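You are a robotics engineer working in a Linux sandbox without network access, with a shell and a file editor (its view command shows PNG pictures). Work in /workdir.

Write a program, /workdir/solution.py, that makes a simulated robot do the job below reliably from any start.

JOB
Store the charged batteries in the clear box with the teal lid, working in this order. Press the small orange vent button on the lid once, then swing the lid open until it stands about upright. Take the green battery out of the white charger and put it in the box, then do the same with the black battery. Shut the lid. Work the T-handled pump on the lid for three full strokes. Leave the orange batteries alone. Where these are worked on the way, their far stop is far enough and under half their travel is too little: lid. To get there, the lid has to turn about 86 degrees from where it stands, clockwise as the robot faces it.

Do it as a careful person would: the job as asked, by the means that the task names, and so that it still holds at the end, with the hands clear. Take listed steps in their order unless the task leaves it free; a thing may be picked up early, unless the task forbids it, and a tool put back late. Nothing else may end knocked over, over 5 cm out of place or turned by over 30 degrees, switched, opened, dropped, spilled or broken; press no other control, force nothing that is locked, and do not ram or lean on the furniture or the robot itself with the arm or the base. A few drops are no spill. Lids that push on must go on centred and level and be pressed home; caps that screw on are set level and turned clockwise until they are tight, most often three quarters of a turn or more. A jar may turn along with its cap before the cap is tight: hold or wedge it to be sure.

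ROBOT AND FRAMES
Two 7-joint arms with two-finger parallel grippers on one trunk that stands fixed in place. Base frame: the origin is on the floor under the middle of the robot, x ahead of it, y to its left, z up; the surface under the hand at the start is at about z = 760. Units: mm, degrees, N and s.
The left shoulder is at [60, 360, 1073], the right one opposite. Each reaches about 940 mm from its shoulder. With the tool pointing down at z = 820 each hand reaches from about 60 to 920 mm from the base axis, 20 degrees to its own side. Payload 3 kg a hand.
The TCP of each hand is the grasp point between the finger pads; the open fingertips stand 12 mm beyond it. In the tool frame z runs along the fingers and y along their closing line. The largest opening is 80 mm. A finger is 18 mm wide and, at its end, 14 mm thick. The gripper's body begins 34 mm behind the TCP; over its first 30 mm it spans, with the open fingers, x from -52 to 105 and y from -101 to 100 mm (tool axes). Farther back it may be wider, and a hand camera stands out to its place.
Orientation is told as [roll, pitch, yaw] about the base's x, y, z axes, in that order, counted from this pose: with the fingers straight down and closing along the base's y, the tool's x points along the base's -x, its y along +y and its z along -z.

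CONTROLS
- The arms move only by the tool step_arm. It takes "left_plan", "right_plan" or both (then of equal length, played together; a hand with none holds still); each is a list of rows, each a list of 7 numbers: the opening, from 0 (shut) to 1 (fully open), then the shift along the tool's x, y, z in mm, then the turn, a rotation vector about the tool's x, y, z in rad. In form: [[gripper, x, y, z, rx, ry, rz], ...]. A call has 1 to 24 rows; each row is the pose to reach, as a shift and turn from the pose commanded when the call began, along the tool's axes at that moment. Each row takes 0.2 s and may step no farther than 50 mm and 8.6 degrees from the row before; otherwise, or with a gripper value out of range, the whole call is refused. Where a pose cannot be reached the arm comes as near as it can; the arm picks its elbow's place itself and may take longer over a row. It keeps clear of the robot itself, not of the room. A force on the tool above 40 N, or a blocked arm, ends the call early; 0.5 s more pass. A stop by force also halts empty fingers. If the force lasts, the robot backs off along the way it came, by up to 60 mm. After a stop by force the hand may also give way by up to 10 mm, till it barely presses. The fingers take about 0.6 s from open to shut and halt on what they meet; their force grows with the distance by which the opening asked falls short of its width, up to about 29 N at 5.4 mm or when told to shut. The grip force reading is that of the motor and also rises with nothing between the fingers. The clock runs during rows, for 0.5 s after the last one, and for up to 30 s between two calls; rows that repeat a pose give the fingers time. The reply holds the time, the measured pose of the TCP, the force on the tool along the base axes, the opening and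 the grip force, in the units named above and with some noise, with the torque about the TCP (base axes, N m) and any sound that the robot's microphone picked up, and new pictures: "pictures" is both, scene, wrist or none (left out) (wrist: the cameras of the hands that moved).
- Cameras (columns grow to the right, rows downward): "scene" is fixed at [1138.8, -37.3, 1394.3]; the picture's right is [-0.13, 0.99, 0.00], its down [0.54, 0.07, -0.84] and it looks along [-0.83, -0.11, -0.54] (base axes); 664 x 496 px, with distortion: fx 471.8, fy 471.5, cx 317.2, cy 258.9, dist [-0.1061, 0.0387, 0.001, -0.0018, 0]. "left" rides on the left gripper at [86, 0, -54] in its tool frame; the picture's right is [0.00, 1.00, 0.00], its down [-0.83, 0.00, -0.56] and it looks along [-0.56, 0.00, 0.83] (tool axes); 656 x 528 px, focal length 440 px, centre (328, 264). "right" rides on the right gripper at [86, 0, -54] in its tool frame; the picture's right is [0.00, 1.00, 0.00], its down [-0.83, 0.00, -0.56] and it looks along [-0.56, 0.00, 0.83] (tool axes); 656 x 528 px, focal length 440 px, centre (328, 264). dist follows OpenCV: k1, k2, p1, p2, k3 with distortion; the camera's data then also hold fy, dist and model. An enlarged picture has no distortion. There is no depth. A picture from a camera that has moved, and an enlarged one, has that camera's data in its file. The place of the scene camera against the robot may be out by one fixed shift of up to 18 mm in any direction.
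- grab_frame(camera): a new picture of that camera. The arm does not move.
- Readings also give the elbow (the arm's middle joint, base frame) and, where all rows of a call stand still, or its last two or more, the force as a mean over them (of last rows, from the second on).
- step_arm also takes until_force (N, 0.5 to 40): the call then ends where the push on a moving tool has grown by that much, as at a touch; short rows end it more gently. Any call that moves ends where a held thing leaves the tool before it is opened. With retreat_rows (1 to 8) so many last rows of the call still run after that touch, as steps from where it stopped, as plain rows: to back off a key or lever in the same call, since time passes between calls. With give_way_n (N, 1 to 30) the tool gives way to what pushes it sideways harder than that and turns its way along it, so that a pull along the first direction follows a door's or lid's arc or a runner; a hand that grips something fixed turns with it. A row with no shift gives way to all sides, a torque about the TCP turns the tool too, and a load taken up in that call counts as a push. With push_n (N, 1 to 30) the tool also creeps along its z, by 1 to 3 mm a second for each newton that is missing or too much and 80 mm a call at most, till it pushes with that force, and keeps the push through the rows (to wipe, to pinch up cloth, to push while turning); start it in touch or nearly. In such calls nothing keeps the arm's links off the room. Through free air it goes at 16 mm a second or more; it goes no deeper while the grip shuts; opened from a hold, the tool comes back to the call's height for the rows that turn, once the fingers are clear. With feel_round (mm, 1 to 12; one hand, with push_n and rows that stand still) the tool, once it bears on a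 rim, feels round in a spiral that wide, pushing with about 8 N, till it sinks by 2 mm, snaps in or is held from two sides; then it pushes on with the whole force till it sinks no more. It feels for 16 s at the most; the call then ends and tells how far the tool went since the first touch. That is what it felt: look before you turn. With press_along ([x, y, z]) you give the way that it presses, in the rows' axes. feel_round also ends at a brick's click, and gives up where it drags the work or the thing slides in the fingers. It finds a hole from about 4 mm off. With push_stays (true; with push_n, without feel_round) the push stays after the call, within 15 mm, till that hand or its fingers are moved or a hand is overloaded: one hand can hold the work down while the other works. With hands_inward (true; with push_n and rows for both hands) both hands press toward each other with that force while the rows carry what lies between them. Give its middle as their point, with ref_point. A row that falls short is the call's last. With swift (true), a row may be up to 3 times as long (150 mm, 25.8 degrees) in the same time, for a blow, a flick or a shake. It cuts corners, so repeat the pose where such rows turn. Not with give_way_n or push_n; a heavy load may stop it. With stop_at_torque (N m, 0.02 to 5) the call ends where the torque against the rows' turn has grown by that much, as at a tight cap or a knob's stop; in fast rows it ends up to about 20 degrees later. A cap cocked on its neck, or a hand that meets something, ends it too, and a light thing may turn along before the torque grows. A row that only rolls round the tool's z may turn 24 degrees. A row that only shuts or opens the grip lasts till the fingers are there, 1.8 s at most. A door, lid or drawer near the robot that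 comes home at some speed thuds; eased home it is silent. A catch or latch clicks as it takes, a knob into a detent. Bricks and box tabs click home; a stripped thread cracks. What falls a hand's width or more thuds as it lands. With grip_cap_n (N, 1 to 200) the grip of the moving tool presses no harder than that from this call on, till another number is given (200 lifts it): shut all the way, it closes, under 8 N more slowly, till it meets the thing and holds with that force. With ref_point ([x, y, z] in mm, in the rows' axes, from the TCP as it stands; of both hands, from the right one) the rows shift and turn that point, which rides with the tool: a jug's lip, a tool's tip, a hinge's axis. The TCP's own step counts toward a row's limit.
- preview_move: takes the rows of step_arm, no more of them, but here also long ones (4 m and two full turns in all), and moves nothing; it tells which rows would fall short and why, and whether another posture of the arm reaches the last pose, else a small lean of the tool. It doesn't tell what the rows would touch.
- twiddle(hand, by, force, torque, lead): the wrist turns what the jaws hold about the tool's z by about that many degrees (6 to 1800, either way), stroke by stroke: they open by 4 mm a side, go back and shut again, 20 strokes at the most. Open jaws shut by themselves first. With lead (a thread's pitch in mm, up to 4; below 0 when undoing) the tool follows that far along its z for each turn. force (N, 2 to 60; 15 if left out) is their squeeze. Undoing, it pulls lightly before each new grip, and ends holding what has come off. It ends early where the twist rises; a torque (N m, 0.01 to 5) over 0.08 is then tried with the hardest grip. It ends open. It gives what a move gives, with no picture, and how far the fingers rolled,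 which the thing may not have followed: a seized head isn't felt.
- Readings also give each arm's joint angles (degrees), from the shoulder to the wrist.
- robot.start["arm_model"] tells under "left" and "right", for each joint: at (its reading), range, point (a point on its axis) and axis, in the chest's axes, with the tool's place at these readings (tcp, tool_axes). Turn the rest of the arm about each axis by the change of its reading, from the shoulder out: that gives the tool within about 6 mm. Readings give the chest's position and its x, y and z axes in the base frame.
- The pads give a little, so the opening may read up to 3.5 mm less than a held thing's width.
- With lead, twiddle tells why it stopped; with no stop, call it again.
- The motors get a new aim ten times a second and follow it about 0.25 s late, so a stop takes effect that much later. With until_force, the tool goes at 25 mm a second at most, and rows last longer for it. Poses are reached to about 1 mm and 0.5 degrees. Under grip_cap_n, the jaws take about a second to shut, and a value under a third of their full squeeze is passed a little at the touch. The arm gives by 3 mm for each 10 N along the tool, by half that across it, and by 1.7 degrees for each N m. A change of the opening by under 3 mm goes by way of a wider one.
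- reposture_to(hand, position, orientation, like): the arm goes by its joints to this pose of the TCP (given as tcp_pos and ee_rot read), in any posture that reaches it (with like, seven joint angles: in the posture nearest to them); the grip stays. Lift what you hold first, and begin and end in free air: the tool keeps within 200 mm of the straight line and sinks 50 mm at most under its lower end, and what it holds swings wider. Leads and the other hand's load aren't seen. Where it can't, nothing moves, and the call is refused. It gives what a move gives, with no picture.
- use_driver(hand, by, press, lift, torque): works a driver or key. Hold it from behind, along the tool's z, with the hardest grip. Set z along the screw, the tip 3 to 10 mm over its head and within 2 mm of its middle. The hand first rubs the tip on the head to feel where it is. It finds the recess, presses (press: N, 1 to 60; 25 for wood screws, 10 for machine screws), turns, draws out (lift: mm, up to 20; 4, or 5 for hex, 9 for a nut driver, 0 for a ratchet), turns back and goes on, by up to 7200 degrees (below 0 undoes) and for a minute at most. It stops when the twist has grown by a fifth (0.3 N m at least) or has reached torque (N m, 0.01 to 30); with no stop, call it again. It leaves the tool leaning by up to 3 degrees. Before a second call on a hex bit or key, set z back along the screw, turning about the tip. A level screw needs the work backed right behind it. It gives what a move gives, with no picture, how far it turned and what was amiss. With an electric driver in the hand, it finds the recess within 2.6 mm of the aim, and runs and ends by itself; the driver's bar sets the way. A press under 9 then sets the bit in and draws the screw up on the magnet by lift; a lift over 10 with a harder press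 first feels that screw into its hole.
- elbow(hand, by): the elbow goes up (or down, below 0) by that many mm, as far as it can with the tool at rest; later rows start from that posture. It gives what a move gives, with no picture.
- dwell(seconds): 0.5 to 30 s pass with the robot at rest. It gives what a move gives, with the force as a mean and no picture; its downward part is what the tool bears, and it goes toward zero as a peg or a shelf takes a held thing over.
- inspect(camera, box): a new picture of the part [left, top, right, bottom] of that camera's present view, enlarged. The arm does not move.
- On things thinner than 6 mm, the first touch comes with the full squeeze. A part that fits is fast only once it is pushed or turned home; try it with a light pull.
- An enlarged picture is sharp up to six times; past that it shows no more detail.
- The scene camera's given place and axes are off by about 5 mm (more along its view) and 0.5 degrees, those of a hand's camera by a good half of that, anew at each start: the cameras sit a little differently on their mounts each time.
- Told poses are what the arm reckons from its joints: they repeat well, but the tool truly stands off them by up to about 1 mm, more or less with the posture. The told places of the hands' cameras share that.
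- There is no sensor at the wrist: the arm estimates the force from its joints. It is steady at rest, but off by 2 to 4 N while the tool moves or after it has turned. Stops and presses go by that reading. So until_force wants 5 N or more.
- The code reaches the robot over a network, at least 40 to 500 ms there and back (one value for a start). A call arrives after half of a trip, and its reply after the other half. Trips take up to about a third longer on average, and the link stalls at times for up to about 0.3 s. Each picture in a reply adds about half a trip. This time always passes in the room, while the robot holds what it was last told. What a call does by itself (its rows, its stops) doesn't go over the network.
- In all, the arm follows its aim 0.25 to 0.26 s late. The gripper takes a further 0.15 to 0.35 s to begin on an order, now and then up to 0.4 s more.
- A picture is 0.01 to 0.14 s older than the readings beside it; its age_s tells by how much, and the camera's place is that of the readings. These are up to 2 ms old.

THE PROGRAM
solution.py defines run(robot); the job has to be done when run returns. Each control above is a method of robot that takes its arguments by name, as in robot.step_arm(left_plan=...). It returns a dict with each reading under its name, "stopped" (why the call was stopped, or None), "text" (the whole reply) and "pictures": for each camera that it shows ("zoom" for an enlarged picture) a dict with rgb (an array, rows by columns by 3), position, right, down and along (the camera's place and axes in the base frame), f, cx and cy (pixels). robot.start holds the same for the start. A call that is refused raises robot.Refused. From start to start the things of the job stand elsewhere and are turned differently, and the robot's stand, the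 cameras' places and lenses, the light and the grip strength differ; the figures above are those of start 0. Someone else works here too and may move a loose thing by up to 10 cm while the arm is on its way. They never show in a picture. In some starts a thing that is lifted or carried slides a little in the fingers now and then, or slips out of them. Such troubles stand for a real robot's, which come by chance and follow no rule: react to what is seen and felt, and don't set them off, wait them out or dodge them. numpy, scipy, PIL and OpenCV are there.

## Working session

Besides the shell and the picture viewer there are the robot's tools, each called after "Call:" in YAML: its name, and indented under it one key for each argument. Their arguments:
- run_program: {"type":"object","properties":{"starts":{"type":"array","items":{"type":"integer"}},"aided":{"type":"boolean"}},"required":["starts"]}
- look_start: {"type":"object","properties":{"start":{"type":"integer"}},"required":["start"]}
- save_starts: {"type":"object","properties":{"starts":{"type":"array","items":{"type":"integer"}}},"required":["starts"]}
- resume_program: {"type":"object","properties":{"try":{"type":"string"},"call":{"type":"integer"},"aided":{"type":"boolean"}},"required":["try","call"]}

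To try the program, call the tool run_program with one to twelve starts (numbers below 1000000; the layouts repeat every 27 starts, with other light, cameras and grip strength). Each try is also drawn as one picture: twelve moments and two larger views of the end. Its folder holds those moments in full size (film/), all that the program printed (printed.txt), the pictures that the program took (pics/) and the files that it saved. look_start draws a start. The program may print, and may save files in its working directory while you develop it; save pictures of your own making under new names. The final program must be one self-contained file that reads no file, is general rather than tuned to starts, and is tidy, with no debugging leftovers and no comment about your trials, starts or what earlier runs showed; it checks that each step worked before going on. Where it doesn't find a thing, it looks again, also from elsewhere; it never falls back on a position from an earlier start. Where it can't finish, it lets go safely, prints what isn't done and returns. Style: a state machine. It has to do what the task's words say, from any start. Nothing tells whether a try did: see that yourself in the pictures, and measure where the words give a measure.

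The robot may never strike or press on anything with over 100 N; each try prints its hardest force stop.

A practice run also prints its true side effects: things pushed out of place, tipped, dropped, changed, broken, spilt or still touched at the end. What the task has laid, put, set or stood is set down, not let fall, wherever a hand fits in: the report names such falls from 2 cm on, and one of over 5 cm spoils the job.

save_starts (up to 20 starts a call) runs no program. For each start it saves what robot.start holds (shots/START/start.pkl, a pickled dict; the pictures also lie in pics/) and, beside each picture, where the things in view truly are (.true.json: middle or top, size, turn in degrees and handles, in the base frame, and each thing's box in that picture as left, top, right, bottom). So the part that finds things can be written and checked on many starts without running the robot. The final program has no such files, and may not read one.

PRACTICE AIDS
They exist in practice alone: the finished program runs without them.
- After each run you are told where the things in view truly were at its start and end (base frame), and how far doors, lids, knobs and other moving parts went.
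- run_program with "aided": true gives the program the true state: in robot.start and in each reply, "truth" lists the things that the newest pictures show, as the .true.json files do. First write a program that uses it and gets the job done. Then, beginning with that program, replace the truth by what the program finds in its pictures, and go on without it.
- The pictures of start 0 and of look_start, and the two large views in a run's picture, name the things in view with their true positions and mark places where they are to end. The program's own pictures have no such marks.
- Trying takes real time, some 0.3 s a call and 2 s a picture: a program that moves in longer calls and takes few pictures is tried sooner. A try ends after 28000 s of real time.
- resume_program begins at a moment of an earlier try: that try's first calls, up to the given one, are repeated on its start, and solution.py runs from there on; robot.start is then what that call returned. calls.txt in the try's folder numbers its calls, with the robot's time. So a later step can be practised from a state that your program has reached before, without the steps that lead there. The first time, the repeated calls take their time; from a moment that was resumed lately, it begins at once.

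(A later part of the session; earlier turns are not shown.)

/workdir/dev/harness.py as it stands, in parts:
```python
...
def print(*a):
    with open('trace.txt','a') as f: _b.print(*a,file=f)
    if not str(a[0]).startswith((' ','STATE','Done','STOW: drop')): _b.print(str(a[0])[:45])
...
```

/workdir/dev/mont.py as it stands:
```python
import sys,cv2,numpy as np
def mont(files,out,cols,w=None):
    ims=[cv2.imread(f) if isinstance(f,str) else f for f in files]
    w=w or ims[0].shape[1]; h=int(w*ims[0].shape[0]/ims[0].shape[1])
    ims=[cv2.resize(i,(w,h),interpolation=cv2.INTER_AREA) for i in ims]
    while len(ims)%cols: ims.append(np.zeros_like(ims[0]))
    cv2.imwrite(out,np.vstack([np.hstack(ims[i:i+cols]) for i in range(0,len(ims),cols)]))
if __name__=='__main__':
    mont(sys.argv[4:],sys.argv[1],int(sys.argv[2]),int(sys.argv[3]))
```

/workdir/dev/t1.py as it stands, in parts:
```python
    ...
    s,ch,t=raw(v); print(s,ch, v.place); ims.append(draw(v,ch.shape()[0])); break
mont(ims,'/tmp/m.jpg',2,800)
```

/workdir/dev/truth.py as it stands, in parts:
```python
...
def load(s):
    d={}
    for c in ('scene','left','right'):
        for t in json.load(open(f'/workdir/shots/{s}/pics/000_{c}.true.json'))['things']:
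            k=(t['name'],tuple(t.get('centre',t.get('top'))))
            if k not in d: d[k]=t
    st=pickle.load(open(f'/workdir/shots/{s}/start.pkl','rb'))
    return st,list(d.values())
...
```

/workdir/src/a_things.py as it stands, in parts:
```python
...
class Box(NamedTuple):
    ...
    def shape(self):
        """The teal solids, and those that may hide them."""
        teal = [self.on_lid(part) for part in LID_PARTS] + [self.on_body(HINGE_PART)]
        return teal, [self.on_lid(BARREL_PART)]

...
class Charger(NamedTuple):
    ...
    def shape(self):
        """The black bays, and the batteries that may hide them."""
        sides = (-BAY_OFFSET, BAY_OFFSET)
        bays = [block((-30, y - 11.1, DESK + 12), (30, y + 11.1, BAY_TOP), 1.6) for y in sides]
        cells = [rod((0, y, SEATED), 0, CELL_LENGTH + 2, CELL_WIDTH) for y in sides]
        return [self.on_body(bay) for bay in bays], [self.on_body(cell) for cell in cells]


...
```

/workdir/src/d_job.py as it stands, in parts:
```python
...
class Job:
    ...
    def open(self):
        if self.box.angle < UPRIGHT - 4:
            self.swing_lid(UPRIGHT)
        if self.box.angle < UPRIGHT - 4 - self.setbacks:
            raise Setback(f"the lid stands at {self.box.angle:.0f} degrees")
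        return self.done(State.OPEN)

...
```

Call:
run_program:
  starts: [20,21,22,23,24,25,26,111,124,137]
  aided: false

```text
start 20: the program ran to its end; ended at 247 s after 93 calls; force stops 0; side effects: none; picture: runs/019_start20/film.png
truly, at the start (base frame, mm): vent key middle [545.0, -122.0, 862.0], slid to -0.0 (shut 0.0, open 2.0); lid middle [589.0, -162.0, 857.0], turned to -0.0 degrees (shut 0.0, open 90.0); rechargeable battery middle [790.0, -158.0, 786.0], turned -90.0 degrees; vacuum box top [589.0, -165.0, 764.0], turned 178.0 degrees; rechargeable battery middle [790.0, -202.0, 786.0], turned -90.0 degrees; pump handle middle [589.0, -175.0, 932.0], slid to -0.0 (shut 0.0, open 40.0)
truly, at the end (base frame, mm): vent key middle [544.0, -127.0, 863.0], slid to -0.0 (shut 0.0, open 2.0); lid middle [588.0, -167.0, 857.0], turned to 0.1 degrees (shut 0.0, open 90.0); rechargeable battery middle [574.0, -148.0, 771.0], turned -1.0 degrees; vacuum box top [588.0, -170.0, 764.0], turned 179.0 degrees; rechargeable battery middle [601.0, -149.0, 771.0], turned 179.0 degrees; pump handle middle [588.0, -180.0, 932.0], slid to -0.0 (shut 0.0, open 40.0); desk fan vanes middle [775.0, -541.0, 1025.0], turned to 0.0 degrees (shut 0.0, open 180.0)
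truly, parts that move: vent key slides from 0 (shut) to 2 (open) mm: -0 at the start, -0 to 1.7 on the way, -0 at the end; lid turns from 0 (shut) to 90 (open) degrees: -0 at the start, -0 to 88.4 on the way, 0.1 at the end; pump handle slides from 0 (shut) to 40 (open) mm: -0 at the start, -0 to 40 on the way, -0 at the end; desk fan vanes turns from 0 (shut) to 180 (open) degrees: 0 at the start, 0 to 0 on the way, 0 at the end; left desk drawer slides from 0 (shut) to 355 (open) mm: 0 at the start, 0 to 0 on the way, 0 at the end; right desk drawer slides from 0 (shut) to 355 (open) mm: 0 at the start, 0 to 0 on the way, 0 at the end; spring contact slides from 0 (shut) to 2 (open) mm: 1.5 at the start, -0 to 1.6 on the way, -0 at the end; desk fan speed dial turns from 0 (shut) to 120 (open) degrees: 0 at the start, 0 to 0 on the way, 0 at the end
Done: press the vent button.
Done: open the lid.
Done: put the green battery in the box.
Done: put the black battery in the box.
Done: shut the lid.
Done: work the pump for three strokes.
The job is done.

start 21: the program ran to its end; ended at 201 s after 82 calls; force stops 0; side effects: none; picture: runs/019_start21/film.png
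truly, at the start (base frame, mm): vent key middle [470.0, 42.0, 862.0], slid to -0.0 (shut 0.0, open 2.0); lid middle [447.0, -13.0, 857.0], turned to -0.0 degrees (shut 0.0, open 90.0); rechargeable battery middle [640.0, -8.0, 786.0], turned -90.0 degrees; rechargeable battery middle [640.0, -52.0, 786.0], turned -90.0 degrees; pump handle middle [434.0, -17.0, 932.0], slid to -0.0 (shut 0.0, open 40.0); desk fan vanes middle [625.0, -391.0, 1025.0], turned to 0.0 degrees (shut 0.0, open 180.0); desk fan middle [665.0, -401.0, 959.0], turned -105.0 degrees; desk fan speed dial middle [597.0, -383.0, 807.0], turned to 0.0 degrees (shut 0.0, open 120.0); rechargeable battery middle [440.0, -210.0, 767.0], turned -90.0 degrees
truly, at the end (base frame, mm): vent key middle [465.0, 45.0, 862.0], slid to -0.0 (shut 0.0, open 2.0); lid middle [441.0, -10.0, 857.0], turned to -0.0 degrees (shut 0.0, open 90.0); rechargeable battery middle [471.0, -12.0, 771.0], turned -72.0 degrees; pump handle middle [429.0, -14.0, 932.0], slid to -0.0 (shut 0.0, open 40.0); desk fan vanes middle [625.0, -391.0, 1025.0], turned to 0.0 degrees (shut 0.0, open 180.0)
truly, parts that move: vent key slides from 0 (shut) to 2 (open) mm: -0 at the start, -0 to 1.7 on the way, -0 at the end; lid turns from 0 (shut) to 90 (open) degrees: -0 at the start, -0 to 88.7 on the way, -0 at the end; pump handle slides from 0 (shut) to 40 (open) mm: -0 at the start, -0 to 40 on the way, -0 at the end; desk fan vanes turns from 0 (shut) to 180 (open) degrees: 0 at the start, 0 to 0 on the way, 0 at the end; desk fan speed dial turns from 0 (shut) to 120 (open) degrees: 0 at the start, 0 to 0 on the way, 0 at the end; desk lamp switch slides from 0 (shut) to 2 (open) mm: -0 at the start, -0 to -0 on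 the way, -0 at the end; spring contact slides from 0 (shut) to 2 (open) mm: 1.5 at the start, -0 to 1.6 on the way, -0 at the end
Done: press the vent button.
Done: open the lid.
Done: put the green battery in the box.
Done: put the black battery in the box.
Done: shut the lid.
Done: work the pump for three strokes.
The job is done.

start 22: the program ran to its end; ended at 234 s after 84 calls; force stops 0; side effects: none; picture: runs/019_start22/film.png
truly, at the start (base frame, mm): vent key middle [537.0, -6.0, 862.0], slid to -0.0 (shut 0.0, open 2.0); lid middle [484.0, -32.0, 857.0], turned to -0.0 degrees (shut 0.0, open 90.0); rechargeable battery middle [690.0, -8.0, 786.0], turned -90.0 degrees; rechargeable battery middle [690.0, -52.0, 786.0], turned -90.0 degrees; pump handle middle [472.0, -27.0, 932.0], slid to -0.0 (shut 0.0, open 40.0); desk fan vanes middle [675.0, -391.0, 1025.0], turned to 0.0 degrees (shut 0.0, open 180.0)
truly, at the end (base frame, mm): vent key middle [533.0, -8.0, 862.0], slid to -0.0 (shut 0.0, open 2.0); lid middle [479.0, -34.0, 857.0], turned to -0.0 degrees (shut 0.0, open 90.0); rechargeable battery middle [502.0, -32.0, 771.0], turned -115.0 degrees; rechargeable battery middle [500.0, -60.0, 771.0], turned 67.0 degrees; pump handle middle [467.0, -28.0, 932.0], slid to -0.0 (shut 0.0, open 40.0); desk fan vanes middle [675.0, -391.0, 1025.0], turned to 0.0 degrees (shut 0.0, open 180.0)
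truly, parts that move: vent key slides from 0 (shut) to 2 (open) mm: -0 at the start, -0 to 1.8 on the way, -0 at the end; lid turns from 0 (shut) to 90 (open) degrees: -0 at the start, -0 to 88.6 on the way, -0 at the end; pump handle slides from 0 (shut) to 40 (open) mm: -0 at the start, -0 to 39.5 on the way, -0 at the end; desk fan vanes turns from 0 (shut) to 180 (open) degrees: 0 at the start, 0 to 0 on the way, 0 at the end; desk fan speed dial turns from 0 (shut) to 120 (open) degrees: 0 at the start, 0 to 0 on the way, 0 at the end; spring contact slides from 0 (shut) to 2 (open) mm: 1.5 at the start, -0 to 1.6 on the way, -0 at the end
Done: press the vent button.
Done: open the lid.
Done: put the green battery in the box.
Done: put the black battery in the box.
Done: shut the lid.
Done: work the pump for three strokes.
The job is done.

start 23: the program ran to its end; ended at 220 s after 85 calls; force stops 0; side effects: none; picture: runs/019_start23/film.png
truly, at the start (base frame, mm): vent key middle [681.0, 78.0, 862.0], slid to -0.0 (shut 0.0, open 2.0); lid middle [634.0, 41.0, 857.0], turned to -0.0 degrees (shut 0.0, open 90.0); rechargeable battery middle [840.0, -8.0, 786.0], turned -90.0 degrees; rechargeable battery middle [840.0, -52.0, 786.0], turned -90.0 degrees; pump handle middle [621.0, 44.0, 932.0], slid to -0.0 (shut 0.0, open 40.0); desk fan vanes middle [824.0, -391.0, 1025.0], turned to 0.0 degrees (shut 0.0, open 180.0)
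truly, at the end (base frame, mm): vent key middle [678.0, 78.0, 862.0], slid to -0.0 (shut 0.0, open 2.0); lid middle [631.0, 42.0, 857.0], turned to -0.0 degrees (shut 0.0, open 90.0); rechargeable battery middle [643.0, 52.0, 771.0], turned -103.0 degrees; rechargeable battery middle [622.0, 33.0, 771.0], turned -119.0 degrees; pump handle middle [618.0, 45.0, 932.0], slid to -0.0 (shut 0.0, open 40.0)
truly, parts that move: vent key slides from 0 (shut) to 2 (open) mm: -0 at the start, -0 to 2 on the way, -0 at the end; lid turns from 0 (shut) to 90 (open) degrees: -0 at the start, -0 to 88.7 on the way, -0 at the end; pump handle slides from 0 (shut) to 40 (open) mm: -0 at the start, -0 to 39.9 on the way, -0 at the end; desk fan vanes turns from 0 (shut) to 180 (open) degrees: 0 at the start, 0 to 0 on the way, 0 at the end; left desk drawer slides from 0 (shut) to 355 (open) mm: 0 at the start, 0 to 0 on the way, 0 at the end; desk lamp switch slides from 0 (shut) to 2 (open) mm: -0 at the start, -0 to -0 on the way, -0 at the end; desk fan speed dial turns from 0 (shut) to 120 (open) degrees: 0 at the start, 0 to 0 on the way, 0 at the end; spring contact slides from 0 (shut) to 2 (open) mm: 1.5 at the start, -0 to 1.6 on the way, -0 at the end
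Done: press the vent button.
Done: open the lid.
Done: put the green battery in the box.
Done: put the black battery in the box.
Done: shut the lid.
Done: work the pump for three strokes.
The job is done.

start 24: the program ran to its end; ended at 216 s after 85 calls; force stops 0; side effects: none; picture: runs/019_start24/film.png
truly, at the start (base frame, mm): vent key middle [623.0, -178.0, 862.0], slid to -0.0 (shut 0.0, open 2.0); lid middle [565.0, -162.0, 857.0], turned to -0.0 degrees (shut 0.0, open 90.0); rechargeable battery middle [740.0, -108.0, 786.0], turned -90.0 degrees; rechargeable battery middle [740.0, -152.0, 786.0], turned -90.0 degrees; pump handle middle [560.0, -150.0, 932.0], slid to -0.0 (shut 0.0, open 40.0); desk fan vanes middle [724.0, -491.0, 1025.0], turned to 0.0 degrees (shut 0.0, open 180.0)
truly, at the end (base frame, mm): vent key middle [620.0, -175.0, 863.0], slid to -0.0 (shut 0.0, open 2.0); lid middle [563.0, -158.0, 857.0], turned to 0.1 degrees (shut 0.0, open 90.0); rechargeable battery middle [590.0, -184.0, 771.0], turned -156.0 degrees; vacuum box top [561.0, -155.0, 764.0], turned 25.0 degrees; rechargeable battery middle [559.0, -183.0, 771.0], turned -155.0 degrees; pump handle middle [557.0, -146.0, 932.0], slid to -0.0 (shut 0.0, open 40.0); desk fan vanes middle [724.0, -491.0, 1025.0], turned to 0.0 degrees (shut 0.0, open 180.0)
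truly, parts that move: vent key slides from 0 (shut) to 2 (open) mm: -0 at the start, -0 to 1.6 on the way, -0 at the end; lid turns from 0 (shut) to 90 (open) degrees: -0 at the start, -0 to 88 on the way, 0.1 at the end; pump handle slides from 0 (shut) to 40 (open) mm: -0 at the start, -0 to 40 on the way, -0 at the end; desk fan vanes turns from 0 (shut) to 180 (open) degrees: 0 at the start, 0 to 0 on the way, 0 at the end; spring contact slides from 0 (shut) to 2 (open) mm: 1.5 at the start, -0 to 1.6 on the way, -0 at the end; left desk drawer slides from 0 (shut) to 355 (open) mm: 0 at the start, 0 to 0 on the way, 0 at the end; desk fan speed dial turns from 0 (shut) to 120 (open) degrees: 0 at the start, 0 to 0 on the way, 0 at the end
Done: press the vent button.
Done: open the lid.
Done: put the green battery in the box.
Done: put the black battery in the box.
Done: shut the lid.
Done: work the pump for three strokes.
The job is done.

start 25: the program ran to its end; ended at 213 s after 85 calls; force stops 0; side effects: none; picture: runs/019_start25/film.png
truly, at the start (base frame, mm): vent key middle [519.0, 35.0, 862.0], slid to -0.0 (shut 0.0, open 2.0); lid middle [562.0, 75.0, 857.0], turned to -0.0 degrees (shut 0.0, open 90.0); rechargeable battery middle [790.0, -58.0, 786.0], turned -90.0 degrees; rechargeable battery middle [790.0, -102.0, 786.0], turned -90.0 degrees; pump handle middle [575.0, 74.0, 932.0], slid to -0.0 (shut 0.0, open 40.0); desk fan vanes middle [774.0, -441.0, 1025.0], turned to 0.0 degrees (shut 0.0, open 180.0); rechargeable battery middle [590.0, -260.0, 767.0], turned -90.0 degrees; rechargeable battery middle [590.0, -230.0, 767.0], turned -90.0 degrees
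truly, at the end (base frame, mm): vent key middle [521.0, 37.0, 862.0], slid to -0.0 (shut 0.0, open 2.0); lid middle [565.0, 77.0, 857.0], turned to 0.0 degrees (shut 0.0, open 90.0); rechargeable battery middle [555.0, 65.0, 771.0], turned 83.0 degrees; vacuum box top [568.0, 77.0, 764.0], turned -97.0 degrees; rechargeable battery middle [548.0, 94.0, 771.0], turned -97.0 degrees; pump handle middle [578.0, 76.0, 932.0], slid to -0.0 (shut 0.0, open 40.0); desk fan vanes middle [774.0, -441.0, 1025.0], turned to 0.0 degrees (shut 0.0, open 180.0)
truly, parts that move: vent key slides from 0 (shut) to 2 (open) mm: -0 at the start, -0 to 1.8 on the way, -0 at the end; lid turns from 0 (shut) to 90 (open) degrees: -0 at the start, -0 to 88.9 on the way, 0 at the end; pump handle slides from 0 (shut) to 40 (open) mm: -0 at the start, -0 to 39.9 on the way, -0 at the end; desk fan vanes turns from 0 (shut) to 180 (open) degrees: 0 at the start, 0 to 0 on the way, 0 at the end; left desk drawer slides from 0 (shut) to 355 (open) mm: 0 at the start, 0 to 0 on the way, 0 at the end; spring contact slides from 0 (shut) to 2 (open) mm: 1.5 at the start, -0 to 1.6 on the way, -0 at the end; desk lamp switch slides from 0 (shut) to 2 (open) mm: -0 at the start, -0 to -0 on the way, -0 at the end
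Done: press the vent button.
Done: open the lid.
Done: put the green battery in the box.
Done: put the black battery in the box.
Done: shut the lid.
Done: work the pump for three strokes.
The job is done.

start 26: the program ran to its end; ended at 214 s after 82 calls; force stops 0; side effects: none; picture: runs/019_start26/film.png
truly, at the start (base frame, mm): vent key middle [615.0, -150.0, 862.0], slid to -0.0 (shut 0.0, open 2.0); lid middle [557.0, -141.0, 857.0], turned to -0.0 degrees (shut 0.0, open 90.0); rechargeable battery middle [740.0, -108.0, 786.0], turned -90.0 degrees; rechargeable battery middle [740.0, -152.0, 786.0], turned -90.0 degrees; pump handle middle [550.0, -130.0, 932.0], slid to -0.0 (shut 0.0, open 40.0); desk fan vanes middle [725.0, -491.0, 1025.0], turned to 0.0 degrees (shut 0.0, open 180.0); desk fan middle [765.0, -501.0, 959.0], turned -105.0 degrees; rechargeable battery middle [540.0, -310.0, 767.0], turned -90.0 degrees; rechargeable battery middle [540.0, -280.0, 767.0], turned -90.0 degrees; desk fan speed dial middle [697.0, -483.0, 807.0], turned to 0.0 degrees (shut 0.0, open 120.0); vacuum box middle [551.0, -132.0, 804.0], turned 32.0 degrees
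truly, at the end (base frame, mm): vent key middle [613.0, -147.0, 862.0], slid to -0.0 (shut 0.0, open 2.0); lid middle [554.0, -138.0, 857.0], turned to 0.1 degrees (shut 0.0, open 90.0); rechargeable battery middle [583.0, -155.0, 771.0], turned -148.0 degrees; rechargeable battery middle [559.0, -171.0, 771.0], turned -146.0 degrees; pump handle middle [548.0, -126.0, 932.0], slid to -0.0 (shut 0.0, open 40.0); desk fan vanes middle [725.0, -491.0, 1025.0], turned to 0.0 degrees (shut 0.0, open 180.0)
truly, parts that move: vent key slides from 0 (shut) to 2 (open) mm: -0 at the start, -0 to 1.7 on the way, -0 at the end; lid turns from 0 (shut) to 90 (open) degrees: -0 at the start, -0 to 88.7 on the way, 0.1 at the end; pump handle slides from 0 (shut) to 40 (open) mm: -0 at the start, -0 to 40 on the way, -0 at the end; desk fan vanes turns from 0 (shut) to 180 (open) degrees: 0 at the start, 0 to 0 on the way, 0 at the end; desk fan speed dial turns from 0 (shut) to 120 (open) degrees: 0 at the start, 0 to 0 on the way, 0 at the end; spring contact slides from 0 (shut) to 2 (open) mm: 1.5 at the start, -0 to 1.6 on the way, -0 at the end
Done: press the vent button.
Done: open the lid.
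Done: put the green battery in the box.
Done: put the black battery in the box.
Done: shut the lid.
Done: work the pump for three strokes.
The job is done.

start 111: the program ran to its end; ended at 227 s after 92 calls; force stops 0; side effects: none; picture: runs/019_start111/film.png
truly, at the start (base frame, mm): vent key middle [512.0, 121.0, 862.0], slid to -0.0 (shut 0.0, open 2.0); lid middle [459.0, 147.0, 857.0], turned to -0.0 degrees (shut 0.0, open 90.0); rechargeable battery middle [690.0, 42.0, 786.0], turned -90.0 degrees; rechargeable battery middle [690.0, -2.0, 786.0], turned -90.0 degrees; pump handle middle [455.0, 160.0, 932.0], slid to -0.0 (shut 0.0, open 40.0); desk fan vanes middle [674.0, -341.0, 1025.0], turned to 0.0 degrees (shut 0.0, open 180.0); desk lamp middle [701.0, 470.0, 988.0], turned -80.0 degrees
truly, at the end (base frame, mm): vent key middle [511.0, 124.0, 862.0], slid to -0.0 (shut 0.0, open 2.0); lid middle [457.0, 150.0, 857.0], turned to 0.1 degrees (shut 0.0, open 90.0); pump handle middle [454.0, 163.0, 932.0], slid to -0.0 (shut 0.0, open 40.0); desk fan vanes middle [674.0, -341.0, 1025.0], turned to 0.0 degrees (shut 0.0, open 180.0)
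truly, parts that move: vent key slides from 0 (shut) to 2 (open) mm: -0 at the start, -0 to 1.6 on the way, -0 at the end; lid turns from 0 (shut) to 90 (open) degrees: -0 at the start, -0 to 89 on the way, 0.1 at the end; pump handle slides from 0 (shut) to 40 (open) mm: -0 at the start, -0 to 40 on the way, -0 at the end; desk fan vanes turns from 0 (shut) to 180 (open) degrees: 0 at the start, 0 to 0 on the way, 0 at the end; right desk drawer slides from 0 (shut) to 355 (open) mm: 0 at the start, 0 to 0 on the way, 0 at the end; desk lamp switch slides from 0 (shut) to 2 (open) mm: -0 at the start, -0 to -0 on the way, -0 at the end; desk fan speed dial turns from 0 (shut) to 120 (open) degrees: 0 at the start, 0 to 0 on the way, 0 at the end; spring contact slides from 0 (shut) to 2 (open) mm: 1.5 at the start, -0 to 1.6 on the way, -0 at the end
Done: press the vent button.
Done: open the lid.
Done: put the green battery in the box.
Done: put the black battery in the box.
Done: shut the lid.
Done: work the pump for three strokes.
The job is done.

start 124: the program ran to its end; ended at 258 s after 93 calls; force stops 0; side effects: none; picture: runs/019_start124/film.png
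truly, at the start (base frame, mm): vent key middle [503.0, 48.0, 862.0], slid to -0.0 (shut 0.0, open 2.0); lid middle [538.0, 96.0, 857.0], turned to -0.0 degrees (shut 0.0, open 90.0); rechargeable battery middle [790.0, -8.0, 786.0], turned -90.0 degrees; rechargeable battery middle [790.0, -52.0, 786.0], turned -90.0 degrees; pump handle middle [551.0, 97.0, 932.0], slid to -0.0 (shut 0.0, open 40.0); desk fan vanes middle [774.0, -391.0, 1025.0], turned to 0.0 degrees (shut 0.0, open 180.0)
truly, at the end (base frame, mm): vent key middle [508.0, 49.0, 862.0], slid to -0.0 (shut 0.0, open 2.0); lid middle [543.0, 97.0, 857.0], turned to -0.0 degrees (shut 0.0, open 90.0); rechargeable battery middle [557.0, 84.0, 771.0], turned 95.0 degrees; vacuum box top [546.0, 97.0, 764.0], turned -85.0 degrees; rechargeable battery middle [553.0, 111.0, 771.0], turned 99.0 degrees; pump handle middle [556.0, 98.0, 932.0], slid to -0.0 (shut 0.0, open 40.0); desk fan vanes middle [774.0, -391.0, 1025.0], turned to 0.0 degrees (shut 0.0, open 180.0)
truly, parts that move: vent key slides from 0 (shut) to 2 (open) mm: -0 at the start, -0 to 1.6 on the way, -0 at the end; lid turns from 0 (shut) to 90 (open) degrees: -0 at the start, -0 to 89.9 on the way, -0 at the end; pump handle slides from 0 (shut) to 40 (open) mm: -0 at the start, -0 to 40 on the way, -0 at the end; desk fan vanes turns from 0 (shut) to 180 (open) degrees: 0 at the start, 0 to 0 on the way, 0 at the end; left desk drawer slides from 0 (shut) to 355 (open) mm: 0 at the start, 0 to 0 on the way, 0 at the end; spring contact slides from 0 (shut) to 2 (open) mm: 1.5 at the start, -0 to 1.6 on the way, -0 at the end; right desk drawer slides from 0 (shut) to 355 (open) mm: 0 at the start, 0 to 0 on the way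, 0 at the end; desk fan speed dial turns from 0 (shut) to 120 (open) degrees: 0 at the start, 0 to 0 on the way, 0 at the end
Done: press the vent button.
Done: open the lid.
Done: put the green battery in the box.
Done: put the black battery in the box.
Done: shut the lid.
Done: work the pump for three strokes.
The job is done.

start 137: the program ran to its end; ended at 219 s after 87 calls; force stops 0; side effects: none; picture: runs/019_start137/film.png
truly, at the start (base frame, mm): vent key middle [445.0, 71.0, 862.0], slid to -0.0 (shut 0.0, open 2.0); lid middle [475.0, 20.0, 857.0], turned to -0.0 degrees (shut 0.0, open 90.0); rechargeable battery middle [690.0, -158.0, 786.0], turned -90.0 degrees; vacuum box top [474.0, 17.0, 764.0], turned 161.0 degrees; rechargeable battery middle [690.0, -202.0, 786.0], turned -90.0 degrees; pump handle middle [471.0, 7.0, 932.0], slid to -0.0 (shut 0.0, open 40.0); desk fan vanes middle [674.0, -541.0, 1025.0], turned to 0.0 degrees (shut 0.0, open 180.0); desk lamp middle [701.0, 270.0, 988.0], turned -80.0 degrees; desk fan middle [715.0, -551.0, 959.0], turned -105.0 degrees; vacuum box middle [472.0, 10.0, 804.0], turned 161.0 degrees
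truly, at the end (base frame, mm): vent key middle [444.0, 69.0, 862.0], slid to -0.0 (shut 0.0, open 2.0); lid middle [474.0, 17.0, 857.0], turned to -0.0 degrees (shut 0.0, open 90.0); vacuum box top [473.0, 14.0, 764.0], turned 161.0 degrees; rechargeable battery middle [489.0, 32.0, 771.0], turned -47.0 degrees; pump handle middle [469.0, 5.0, 932.0], slid to -0.0 (shut 0.0, open 40.0); desk fan vanes middle [674.0, -541.0, 1025.0], turned to 0.0 degrees (shut 0.0, open 180.0)
truly, parts that move: vent key slides from 0 (shut) to 2 (open) mm: -0 at the start, -0 to 1.8 on the way, -0 at the end; lid turns from 0 (shut) to 90 (open) degrees: -0 at the start, -0 to 88.6 on the way, -0 at the end; pump handle slides from 0 (shut) to 40 (open) mm: -0 at the start, -0 to 40 on the way, -0 at the end; desk fan vanes turns from 0 (shut) to 180 (open) degrees: 0 at the start, 0 to 0 on the way, 0 at the end; desk lamp switch slides from 0 (shut) to 2 (open) mm: -0 at the start, -0 to -0 on the way, -0 at the end; spring contact slides from 0 (shut) to 2 (open) mm: 1.5 at the start, -0 to 1.6 on the way, -0 at the end; desk fan speed dial turns from 0 (shut) to 120 (open) degrees: 0 at the start, 0 to 0 on the way, 0 at the end
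Done: press the vent button.
Done: open the lid.
Done: put the green battery in the box.
Done: put the black battery in the box.
Done: shut the lid.
Done: work the pump for three strokes.
The job is done.
```

View /workdir/runs/019_start111/film.png

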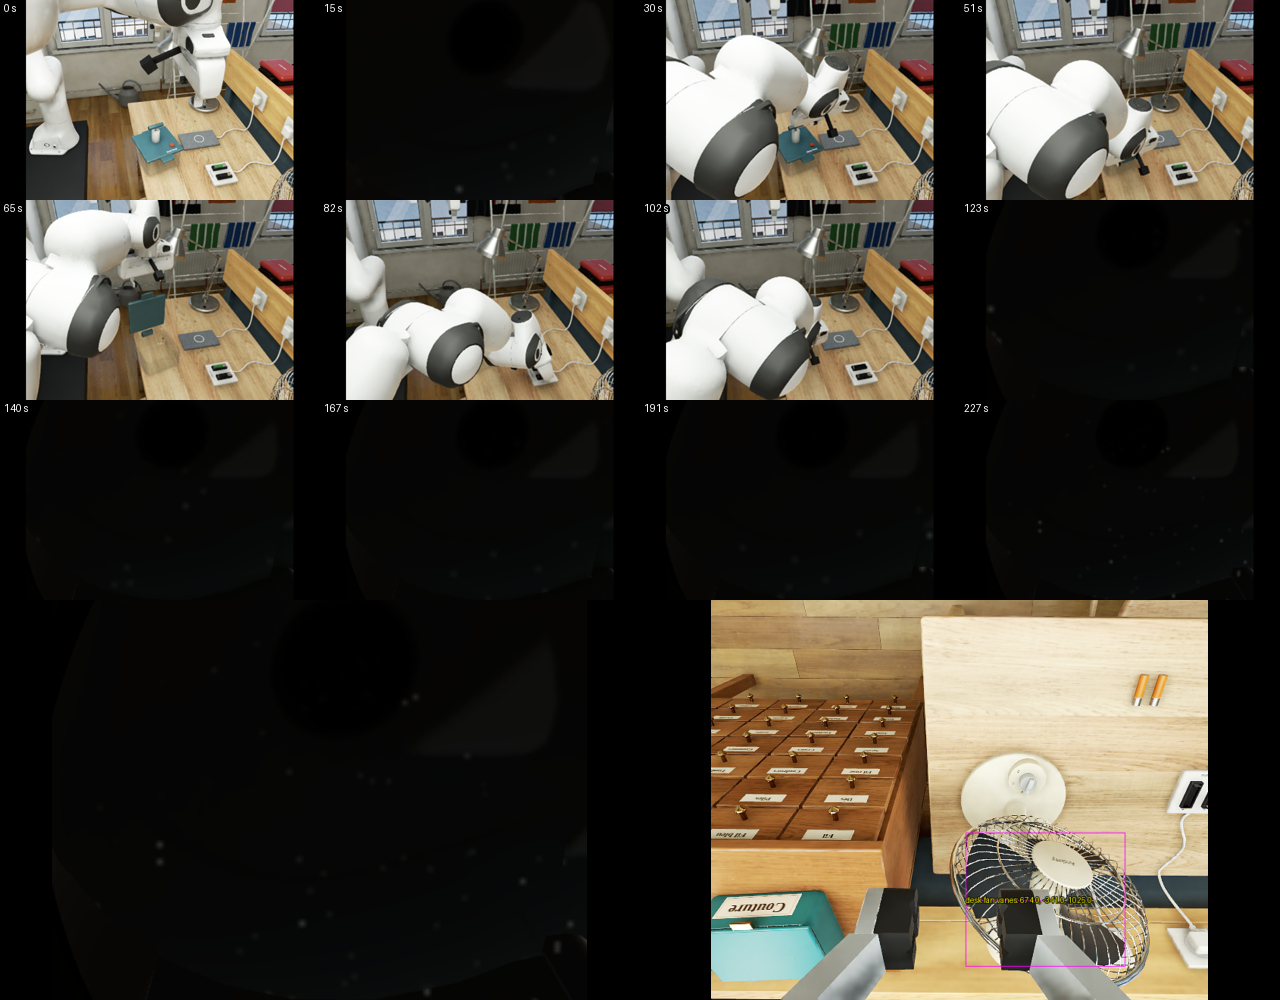

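```bash
cd /workdir; for s in 20 21 22 23 24 25 26 111 124 137; do echo $s: $(ls runs/019_start$s/pics | grep -v json | tr '\n' ' '); done; ls runs/019_start111
```

```text
20: 000_left.png 000_right.png 000_scene.png 004_scene.png 008_left.png 014_right.png 019_right.png 022_right.png 033_right.png 034_scene.png 041_right.png 057_right.png 065_right.png 066_scene.png 068_right.png 080_right.png 087_right.png 089_right.png 099_right.png 102_right.png 117_right.png
21: 000_left.png 000_right.png 000_scene.png 004_scene.png 010_left.png 015_left.png 018_left.png 029_left.png 030_scene.png 032_left.png 043_left.png 050_left.png 051_scene.png 053_left.png 064_left.png 071_left.png 074_left.png 084_left.png 087_left.png 103_left.png
22: 000_left.png 000_right.png 000_scene.png 004_scene.png 010_right.png 015_right.png 018_right.png 029_right.png 030_scene.png 032_right.png 043_right.png 051_right.png 052_scene.png 056_right.png 067_right.png 075_right.png 077_right.png 087_right.png 090_right.png 105_right.png
23: 000_left.png 000_right.png 000_scene.png 004_scene.png 010_right.png 015_right.png 018_right.png 029_right.png 030_scene.png 037_right.png 047_right.png 055_right.png 056_scene.png 058_right.png 069_right.png 076_right.png 079_right.png 089_right.png 091_right.png 107_right.png
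24: 000_left.png 000_right.png 000_scene.png 004_scene.png 010_right.png 012_right.png 017_right.png 020_right.png 031_right.png 032_scene.png 035_right.png 045_right.png 053_right.png 056_right.png 066_right.png 073_right.png 079_right.png 089_right.png 091_right.png 107_right.png
25: 000_left.png 000_right.png 000_scene.png 004_scene.png 008_left.png 013_left.png 015_left.png 027_left.png 036_right.png 047_right.png 055_right.png 058_right.png 069_right.png 077_right.png 079_right.png 089_right.png 091_right.png 107_right.png
26: 000_left.png 000_right.png 000_scene.png 004_scene.png 010_right.png 015_right.png 018_right.png 029_right.png 030_scene.png 032_right.png 043_right.png 051_right.png 052_scene.png 054_right.png 065_right.png 072_right.png 075_right.png 085_right.png 088_right.png 103_right.png
111: 000_left.png 000_right.png 000_scene.png 004_scene.png 008_left.png 014_right.png 019_right.png 021_right.png 033_right.png 034_scene.png 038_right.png 048_right.png 055_right.png 056_scene.png 062_left.png 077_left.png 084_left.png 086_left.png 096_left.png 099_left.png 114_left.png
124: 000_left.png 000_right.png 000_scene.png 004_scene.png 008_left.png 014_left.png 017_left.png 028_left.png 029_scene.png 031_left.png 034_left.png 041_right.png 054_right.png 062_right.png 063_scene.png 067_right.png 069_right.png 081_right.png 089_right.png 091_right.png 101_right.png 103_right.png 119_right.png
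137: 000_left.png 000_right.png 000_scene.png 004_scene.png 008_left.png 013_left.png 016_left.png 027_left.png 034_right.png 045_right.png 053_right.png 054_scene.png 056_right.png 067_right.png 074_right.png 081_left.png 091_left.png 093_left.png 109_left.png
calls.txt
film
film.png
pics
printed.txt
solution.py
```

```bash
cd /workdir && python3 - <<'E'
import sys,cv2; sys.path.insert(0,'dev')
from mont import mont
A={20:'087_right',21:'071_left',22:'075_right',23:'076_right',24:'073_right',25:'077_right',26:'072_right',111:'084_left',124:'089_right',137:'074_right'}
ims=[]
for s,n in A.items():
    im=cv2.imread(f'runs/019_start{s}/pics/{n}.png'); cv2.putText(im,str(s),(5,45),0,1.6,(0,0,255),3); ims.append(im)
for n in ('000_scene','004_scene'):
    ims.append(cv2.resize(cv2.imread(f'runs/019_start111/pics/{n}.png'),ims[0].shape[1::-1]))
mont(ims,'/tmp/m.jpg',4,400)
E
cat runs/019_start111/pics/000_scene.json 2>/dev/null | head -c 500
```

```text
{"position": [299.7, -498.2, 1509.7], "right": [0.9815, -0.1916, 0.0], "down": [-0.1102, -0.5643, -0.8182], "along": [0.1568, 0.8031, -0.5749], "f": 587.9, "cx": 317.2, "cy": 258.9, "fy": 587.6, "dist": [-0.1061, 0.0387, 0.001, -0.0018, 0], "model": "radial", "age_s": 0.032}
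```

View /tmp/m.jpg

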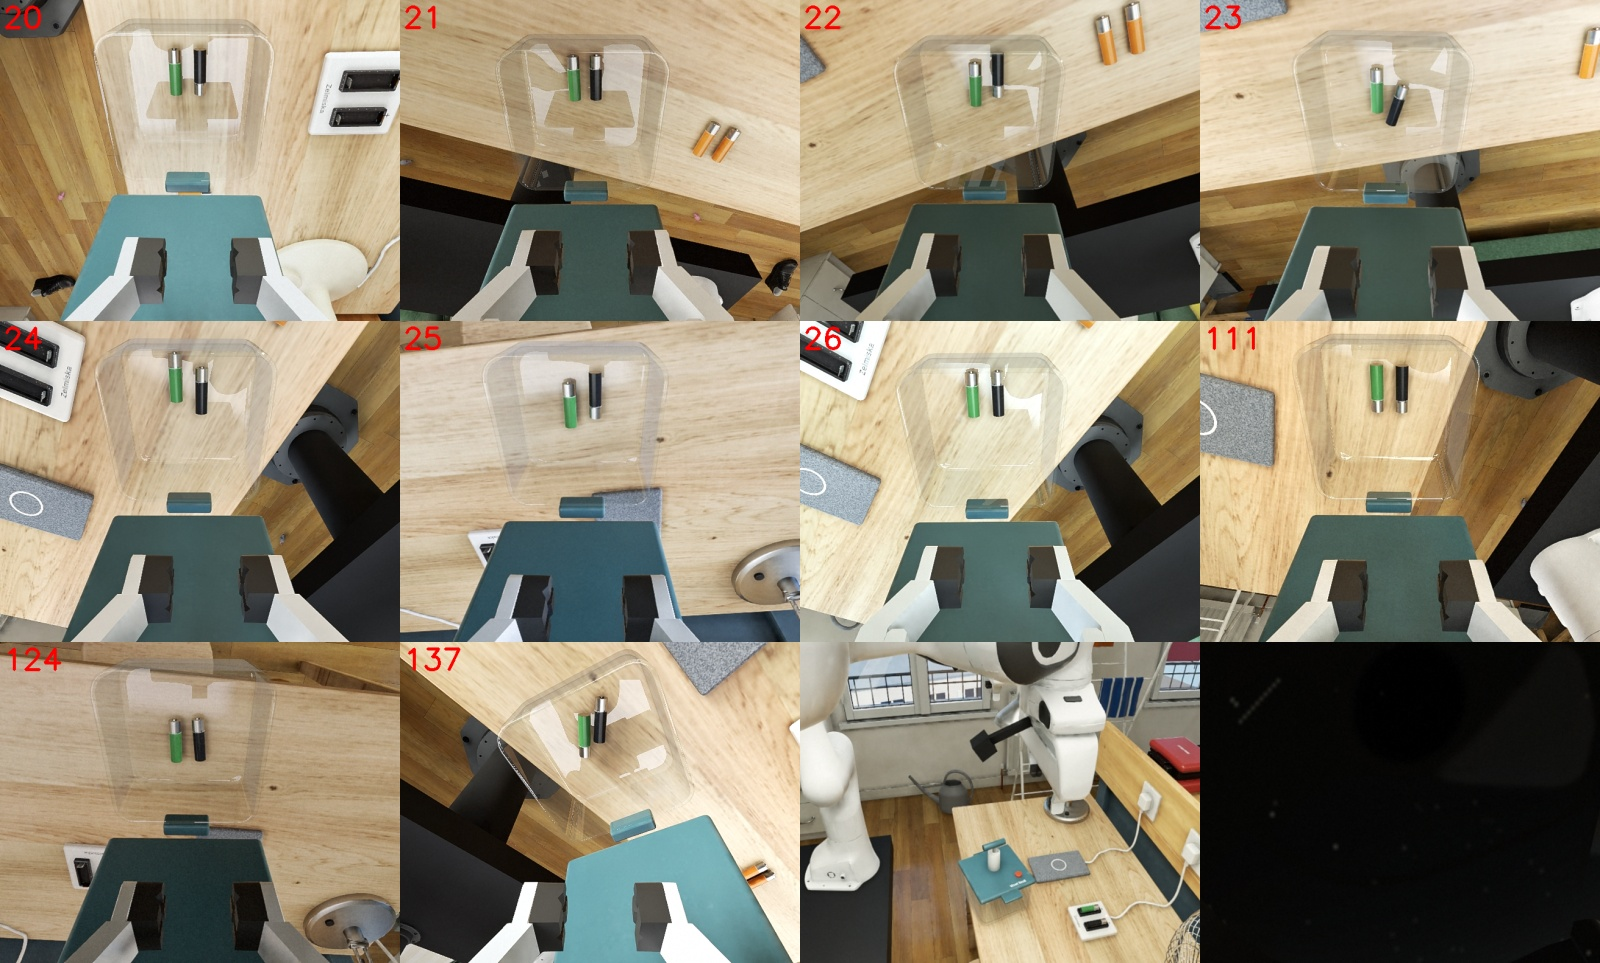

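```bash
cd /workdir && python3 - <<'E'
import glob,json,re
P={}
for f in glob.glob('shots/*/pics/000_scene.json')+glob.glob('runs/*/pics/000_scene.json'):
    s=int(re.search(r'(?:shots/|start)(\d+)',f).group(1)); P[s]=json.load(open(f))['position']
for s in sorted(P,key=lambda s:P[s][0]): print(s,[round(x) for x in P[s]],end=' | ')
E
echo; cat dev/mock.py | head -80; cat dev/cls.py | head -70
```

```text
54 [62, -652, 1449] | 24 [176, -740, 1418] | 14 [204, -751, 1523] | 70 [222, 693, 1482] | 124 [233, 599, 1572] | 9 [281, -796, 1483] | 111 [300, -498, 1510] | 3 [320, -501, 1486] | 56 [534, 492, 1588] | 25 [636, 491, 1648] | 43 [747, -543, 1555] | 16 [788, 959, 1685] | 63 [908, -89, 1722] | 72 [909, 356, 1562] | 8 [913, 61, 1737] | 66 [943, 317, 1670] | 36 [950, 35, 1672] | 59 [952, 150, 1676] | 62 [968, 87, 1656] | 21 [970, -192, 1543] | 65 [971, -38, 1690] | 58 [975, -129, 1671] | 39 [981, 20, 1666] | 57 [982, 323, 1661] | 68 [990, -273, 1455] | 73 [993, 89, 1643] | 2 [993, -341, 1556] | 1 [1012, 88, 1634] | 40 [1016, 383, 1628] | 71 [1016, -254, 1502] | 11 [1020, 147, 1667] | 10 [1038, -5, 1654] | 28 [1070, 206, 1517] | 31 [1072, 276, 1429] | 64 [1082, -149, 1611] | 22 [1088, -143, 1449] | 33 [1091, -249, 1547] | 6 [1105, 179, 1550] | 67 [1110, 279, 1576] | 37 [1115, -128, 1578] | 5 [1116, 248, 1473] | 137 [1127, -82, 1439] | 32 [1130, -149, 1999] | 17 [1131, -154, 1446] | 0 [1139, -37, 1394] | 12 [1142, 340, 1440] | 60 [1143, 258, 1469] | 18 [1148, -201, 1436] | 55 [1160, 242, 1411] | 4 [1164, -192, 1465] | 15 [1194, 117, 1593] | 19 [1200, 147, 1434] | 23 [1204, 267, 1515] | 34 [1219, -266, 1481] | 20 [1229, -87, 1434] | 7 [1233, -97, 1544] | 61 [1247, 222, 1461] | 13 [1264, 138, 1425] | 26 [1385, -205, 1738] | 69 [1513, -288, 1663] | 
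"""Kinematic mock: vision replaced by truth; reports true clearances."""
import sys,time,io,contextlib; sys.path.insert(0,'/workdir/dev')
import truth
exec(''.join(open('/workdir/src/'+f).read() for f in('a_things.py','b_vision.py','c_arm.py','d_job.py')))
np.set_printoptions(suppress=True,precision=0,linewidth=200)
class Mock:
    class Refused(Exception): pass
    def __init__(s,st,box,ch):
        s.start=st; s.last={k:v for k,v in st.items() if k!='pictures'}; s.box=box; s.ch=ch; s.t=0
        s.arm={h:Arm(st,h) for h in('left','right')}; s.q={h:np.array([st[h+'_joint angles']]) for h in s.arm}
        s.cmd={h:(np.array(st[h+'_tcp_pos']),np.diag([-1.,1,-1])) for h in s.arm}; s.min={}; s.state=''
    def note(s,k,v,x=''):
        if k not in s.min or v<s.min[k][0]: s.min[k]=(round(float(v)),s.state[:2]+x)
    def grab_frame(s,camera): s.t+=.4; return {'pictures':{camera:{'position':np.zeros(3)}}}
    def reposture_to(s,hand,position,orientation,like):
        h=hand; s.q[h]=np.array([like]); tcp,tool,_,_=s.arm[h].forward(s.q[h]); assert np.linalg.norm(tcp[0]-position)<1,(tcp,position); s.t+=3
        s.cmd[h]=(np.array(position),np.diag([-1.,1,-1]))
        s.last={**s.last,h+'_tcp_pos':tcp[0],h+'_ee_rot':np.zeros(3),h+'_joint angles':s.q[h][0],'stopped':None,'text':''}
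        return s.last
    def step_arm(s,until_force=None,grip_cap_n=None,**kw):
        (k,rows),=kw.items(); h=k[:-5]; p0,R0=s.cmd[h]; arm=s.arm[h]; prev=np.zeros(6); stopped=None; text=''
        assert 1<=len(rows)<=24
        for row in np.array(rows):
            assert np.linalg.norm(row[1:4]-prev[:3])<=50 and (Rotation.from_rotvec(row[4:]).inv()*Rotation.from_rotvec(prev[3:])).magnitude()<np.radians(8.6); 
            s.t+=max(.2,np.linalg.norm(row[1:4]-prev[:3])/25 if until_force else 0); prev=row[1:]
            p=p0+R0@row[1:4]; R=R0@Rotation.from_rotvec(row[4:]).as_matrix()
            pose=np.r_[p,np.degrees(np.arctan2(R[0,1],-R[1,1])),np.degrees(np.arctan2(R[2,0],-R[2,2]))]
            if until_force and s.state in('vent','fetch'):
                fl=(862 if s.state=='vent' else 782 if s.job.cell.seated else 760)+tip_depth(pose[4])
                if p[2]<fl: p[2]=pose[2]=fl; stopped='force'; text='heard: click'
            s.q[h],miss=arm.reach(s.q[h],pose[None]); s.cmd[h]=(p,R)
            w=row[0]*80
            C,r=arm.balls(s.q[h],[(0,sd*(w/2+o),z,rr) for sd in(-1,1) for o,z,rr in((6,4,8),(12,-17,13))]); C=C[0]
            c=np.array([*s.ch0[:2],0]); L=C-c
            s.note('lamp',(np.hypot(np.maximum(np.hypot(L[:,0]+100,L[:,1]-428)-72,0),np.maximum(np.abs(L[:,2]-1150)-66,0))-r).min())
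            F=(L-(-15,-361,1025))@turn('z',-15)
            s.note('fan',(np.hypot(np.maximum(np.hypot(F[:,1],F[:,2])-136,0),np.maximum(np.abs(F[:,0])-45,0))-r).min())
            s.note('wall',(298-L[:,0]-r).min()); s.note('lee',arm.leeway(s.q[h])[0],str(s.q[h][0].astype(int).tolist()) if arm.leeway(s.q[h])[0]<10 else '')
            if s.state in('open','shut') and row[0]==0 and s.job.hand.opening==0 and s.last[h+'_width']>40:
                d=(p-s.box.on_body(HINGE))@turn('z',s.box.heading); s.box=s.box._replace(angle=np.degrees(np.arctan2(d[2]+1,d[0])))
            W,S=s.box.blocks()
            G=np.array([gaps(C[4:],r[4:],*b) for b in S]); i,j=np.unravel_index(G.argmin(),G.shape); s.note('lid',G.min(),f' p{i} '+(str(HAND_BALLS[j,:3]) if j<len(HAND_BALLS) else 'F'+str(FOREARM_BALLS[j-len(HAND_BALLS),:2])))
            if s.state!='stow': s.note('rim',min(gaps(C[4:],r[4:],*b).min() for b in W))
            if stopped: break
        s.t+=.8
        tcp,tool,_,_=arm.forward(s.q[h])
        if w==0 and s.state!='vent': w=s.job.load or {'open':50,'shut':50,'pump':15,'fetch':12}.get(s.state,0)
        s.last={**s.last,h+'_tcp_pos':tcp[0],h+'_ee_rot':Rotation.from_matrix(tool[0]*(-1,1,-1)).as_euler('xyz',degrees=True),h+'_joint angles':s.q[h][0],h+'_width':w,'stopped':stopped,'text':text}
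        return s.last
calibrate=lambda *a:None
View=lambda *a:0
Hand.view_of=View
Hand.look=lambda self:self.robot.grab_frame(camera=self.name)
def trial(st,box,ch,ch0=None,verbose=False):
    m=Mock(st,box,ch); m.ch0=ch0 or ch; g=globals()
    g['search_box']=lambda *a:(1,m.box); g['track_box']=lambda *a:m.box; g['search_charger']=g['track_charger']=lambda *a:m.ch
    g['seated_cell']=lambda v,col,c:{k:Cell(c.on_body((0,y,SEATED)),c.heading,True) for k,y in(('green',22),('black',-22)) if m.state!='stow'}.get(col)
    g['loose_cell']=lambda *a:Cell(m.box.middle,0,False)
    job=m.job=Job(m); notes=[]
    for stt in State:
        n=stt.name.lower()
        if n=='end': continue
        def f(n=n,o=getattr(job,n)): m.state=n; return o()
        setattr(job,n,f)
    ot=job.travel
    def travel(route,op):
        if route.work[0][2]<1250: notes.append(f"{m.state[:2]}:{'G%.0f'%route.joints[2] if route.gated else ''}{route.hand.name[0]}{route.work[0][3]:.0f}/{route.work[0][4]:.0f}^{max(w[2] for w in route.way[-4:]):.0f}")
        if verbose: print(m.state,route.hand.name,np.array(route.way),file=sys.stderr)
        ot(route,op)
    job.travel=travel
    t=time.process_time(); out=io.StringIO()
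    with contextlib.redirect_stdout(out): job.run()
    bad=[l for l in out.getvalue().splitlines() if not l.startswith(('Done','The job'))]
    return f"t{m.t:.0f}+{time.process_time()-t:.0f} "+' '.join(notes)+'\n      '+' '.join(f'{k}{v[0]}({v[1]})' for k,v in m.min.items())+' '+str(bad or '')
def layout(s):
    st,T=truth.load(s); l=[t for t in T if t['name']=='lid'][0]; u=np.subtract(l['handles'][0],l['pivot']); B=Box(*l['pivot'][:2],np.degrees(np.arctan2(u[1],u[0])),0)
    c=np.mean([t['centre'] for t in T if t['name']=='rechargeable battery' and t['centre'][2]>780],0)
    return st,B,Charger(c[0],c[1],0)
if __name__=='__main__':
    for s in map(int,[a for a in sys.argv[1:] if a!='-v']):
import sys; A=sys.argv[1:]; sys.argv=sys.argv[:1]
exec(open('/workdir/dev/mock.py').read().split("if __name__")[0])
import multiprocessing as mp
Ls=[layout(s) for s in range(20)]
def make(k):
    rng=np.random.default_rng(k); st,B0,C=Ls[k%20]; _,B1,C1=Ls[rng.integers(20)]
    h=180+rng.uniform(-28,28) if k%3==0 else rng.uniform(85,118) if k%3==1 else rng.uniform(-118,-85)
    return st,Box(0,0,wrap(h),0).centred(B1.middle[:2]-C1[:2]+np.array(C[:2])),C
def work(k):
    st,B,C=make(k); B=B._replace(angle=89); m=Mock(st,B,C); m.ch0=C; job=m.job=Job(m); job.box=B; job.charger=C; job.steps=job.steps[2:]; job.prepare()
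    out=[]; o=Planner.ranked; rec=[]
    def ranked(s,r,d): x=o(s,r,d); rec.append(x[0]); return x
    Planner.ranked=ranked
    for y in(22,-22):
        job.cell=Cell(C.on_body((0,y,SEATED)),0,True); rec.clear()
        try: job.plan(job.grasp_choices(),40)
        except Setback: pass
        r=rec[0][1]; out.append((round(rec[0][0]),round(min(x[0] for x in rec[1:])),f'{r.hand.name[0]}{r.work[0][3]:.0f}/{r.work[0][4]:.0f}'))
    Planner.ranked=o
    return f"{k} h{B.heading:.0f} {B.middle[:2]-C[:2]} {np.array(C[:2])} {out}" if max(out[0][1],out[1][1])>100 else None
if __name__=='__main__':
    search_charger=lambda *a:None
    for r in mp.Pool(2).imap(work,range(int(A[0]),int(A[1]))):
        if r: print(r,flush=True)
```

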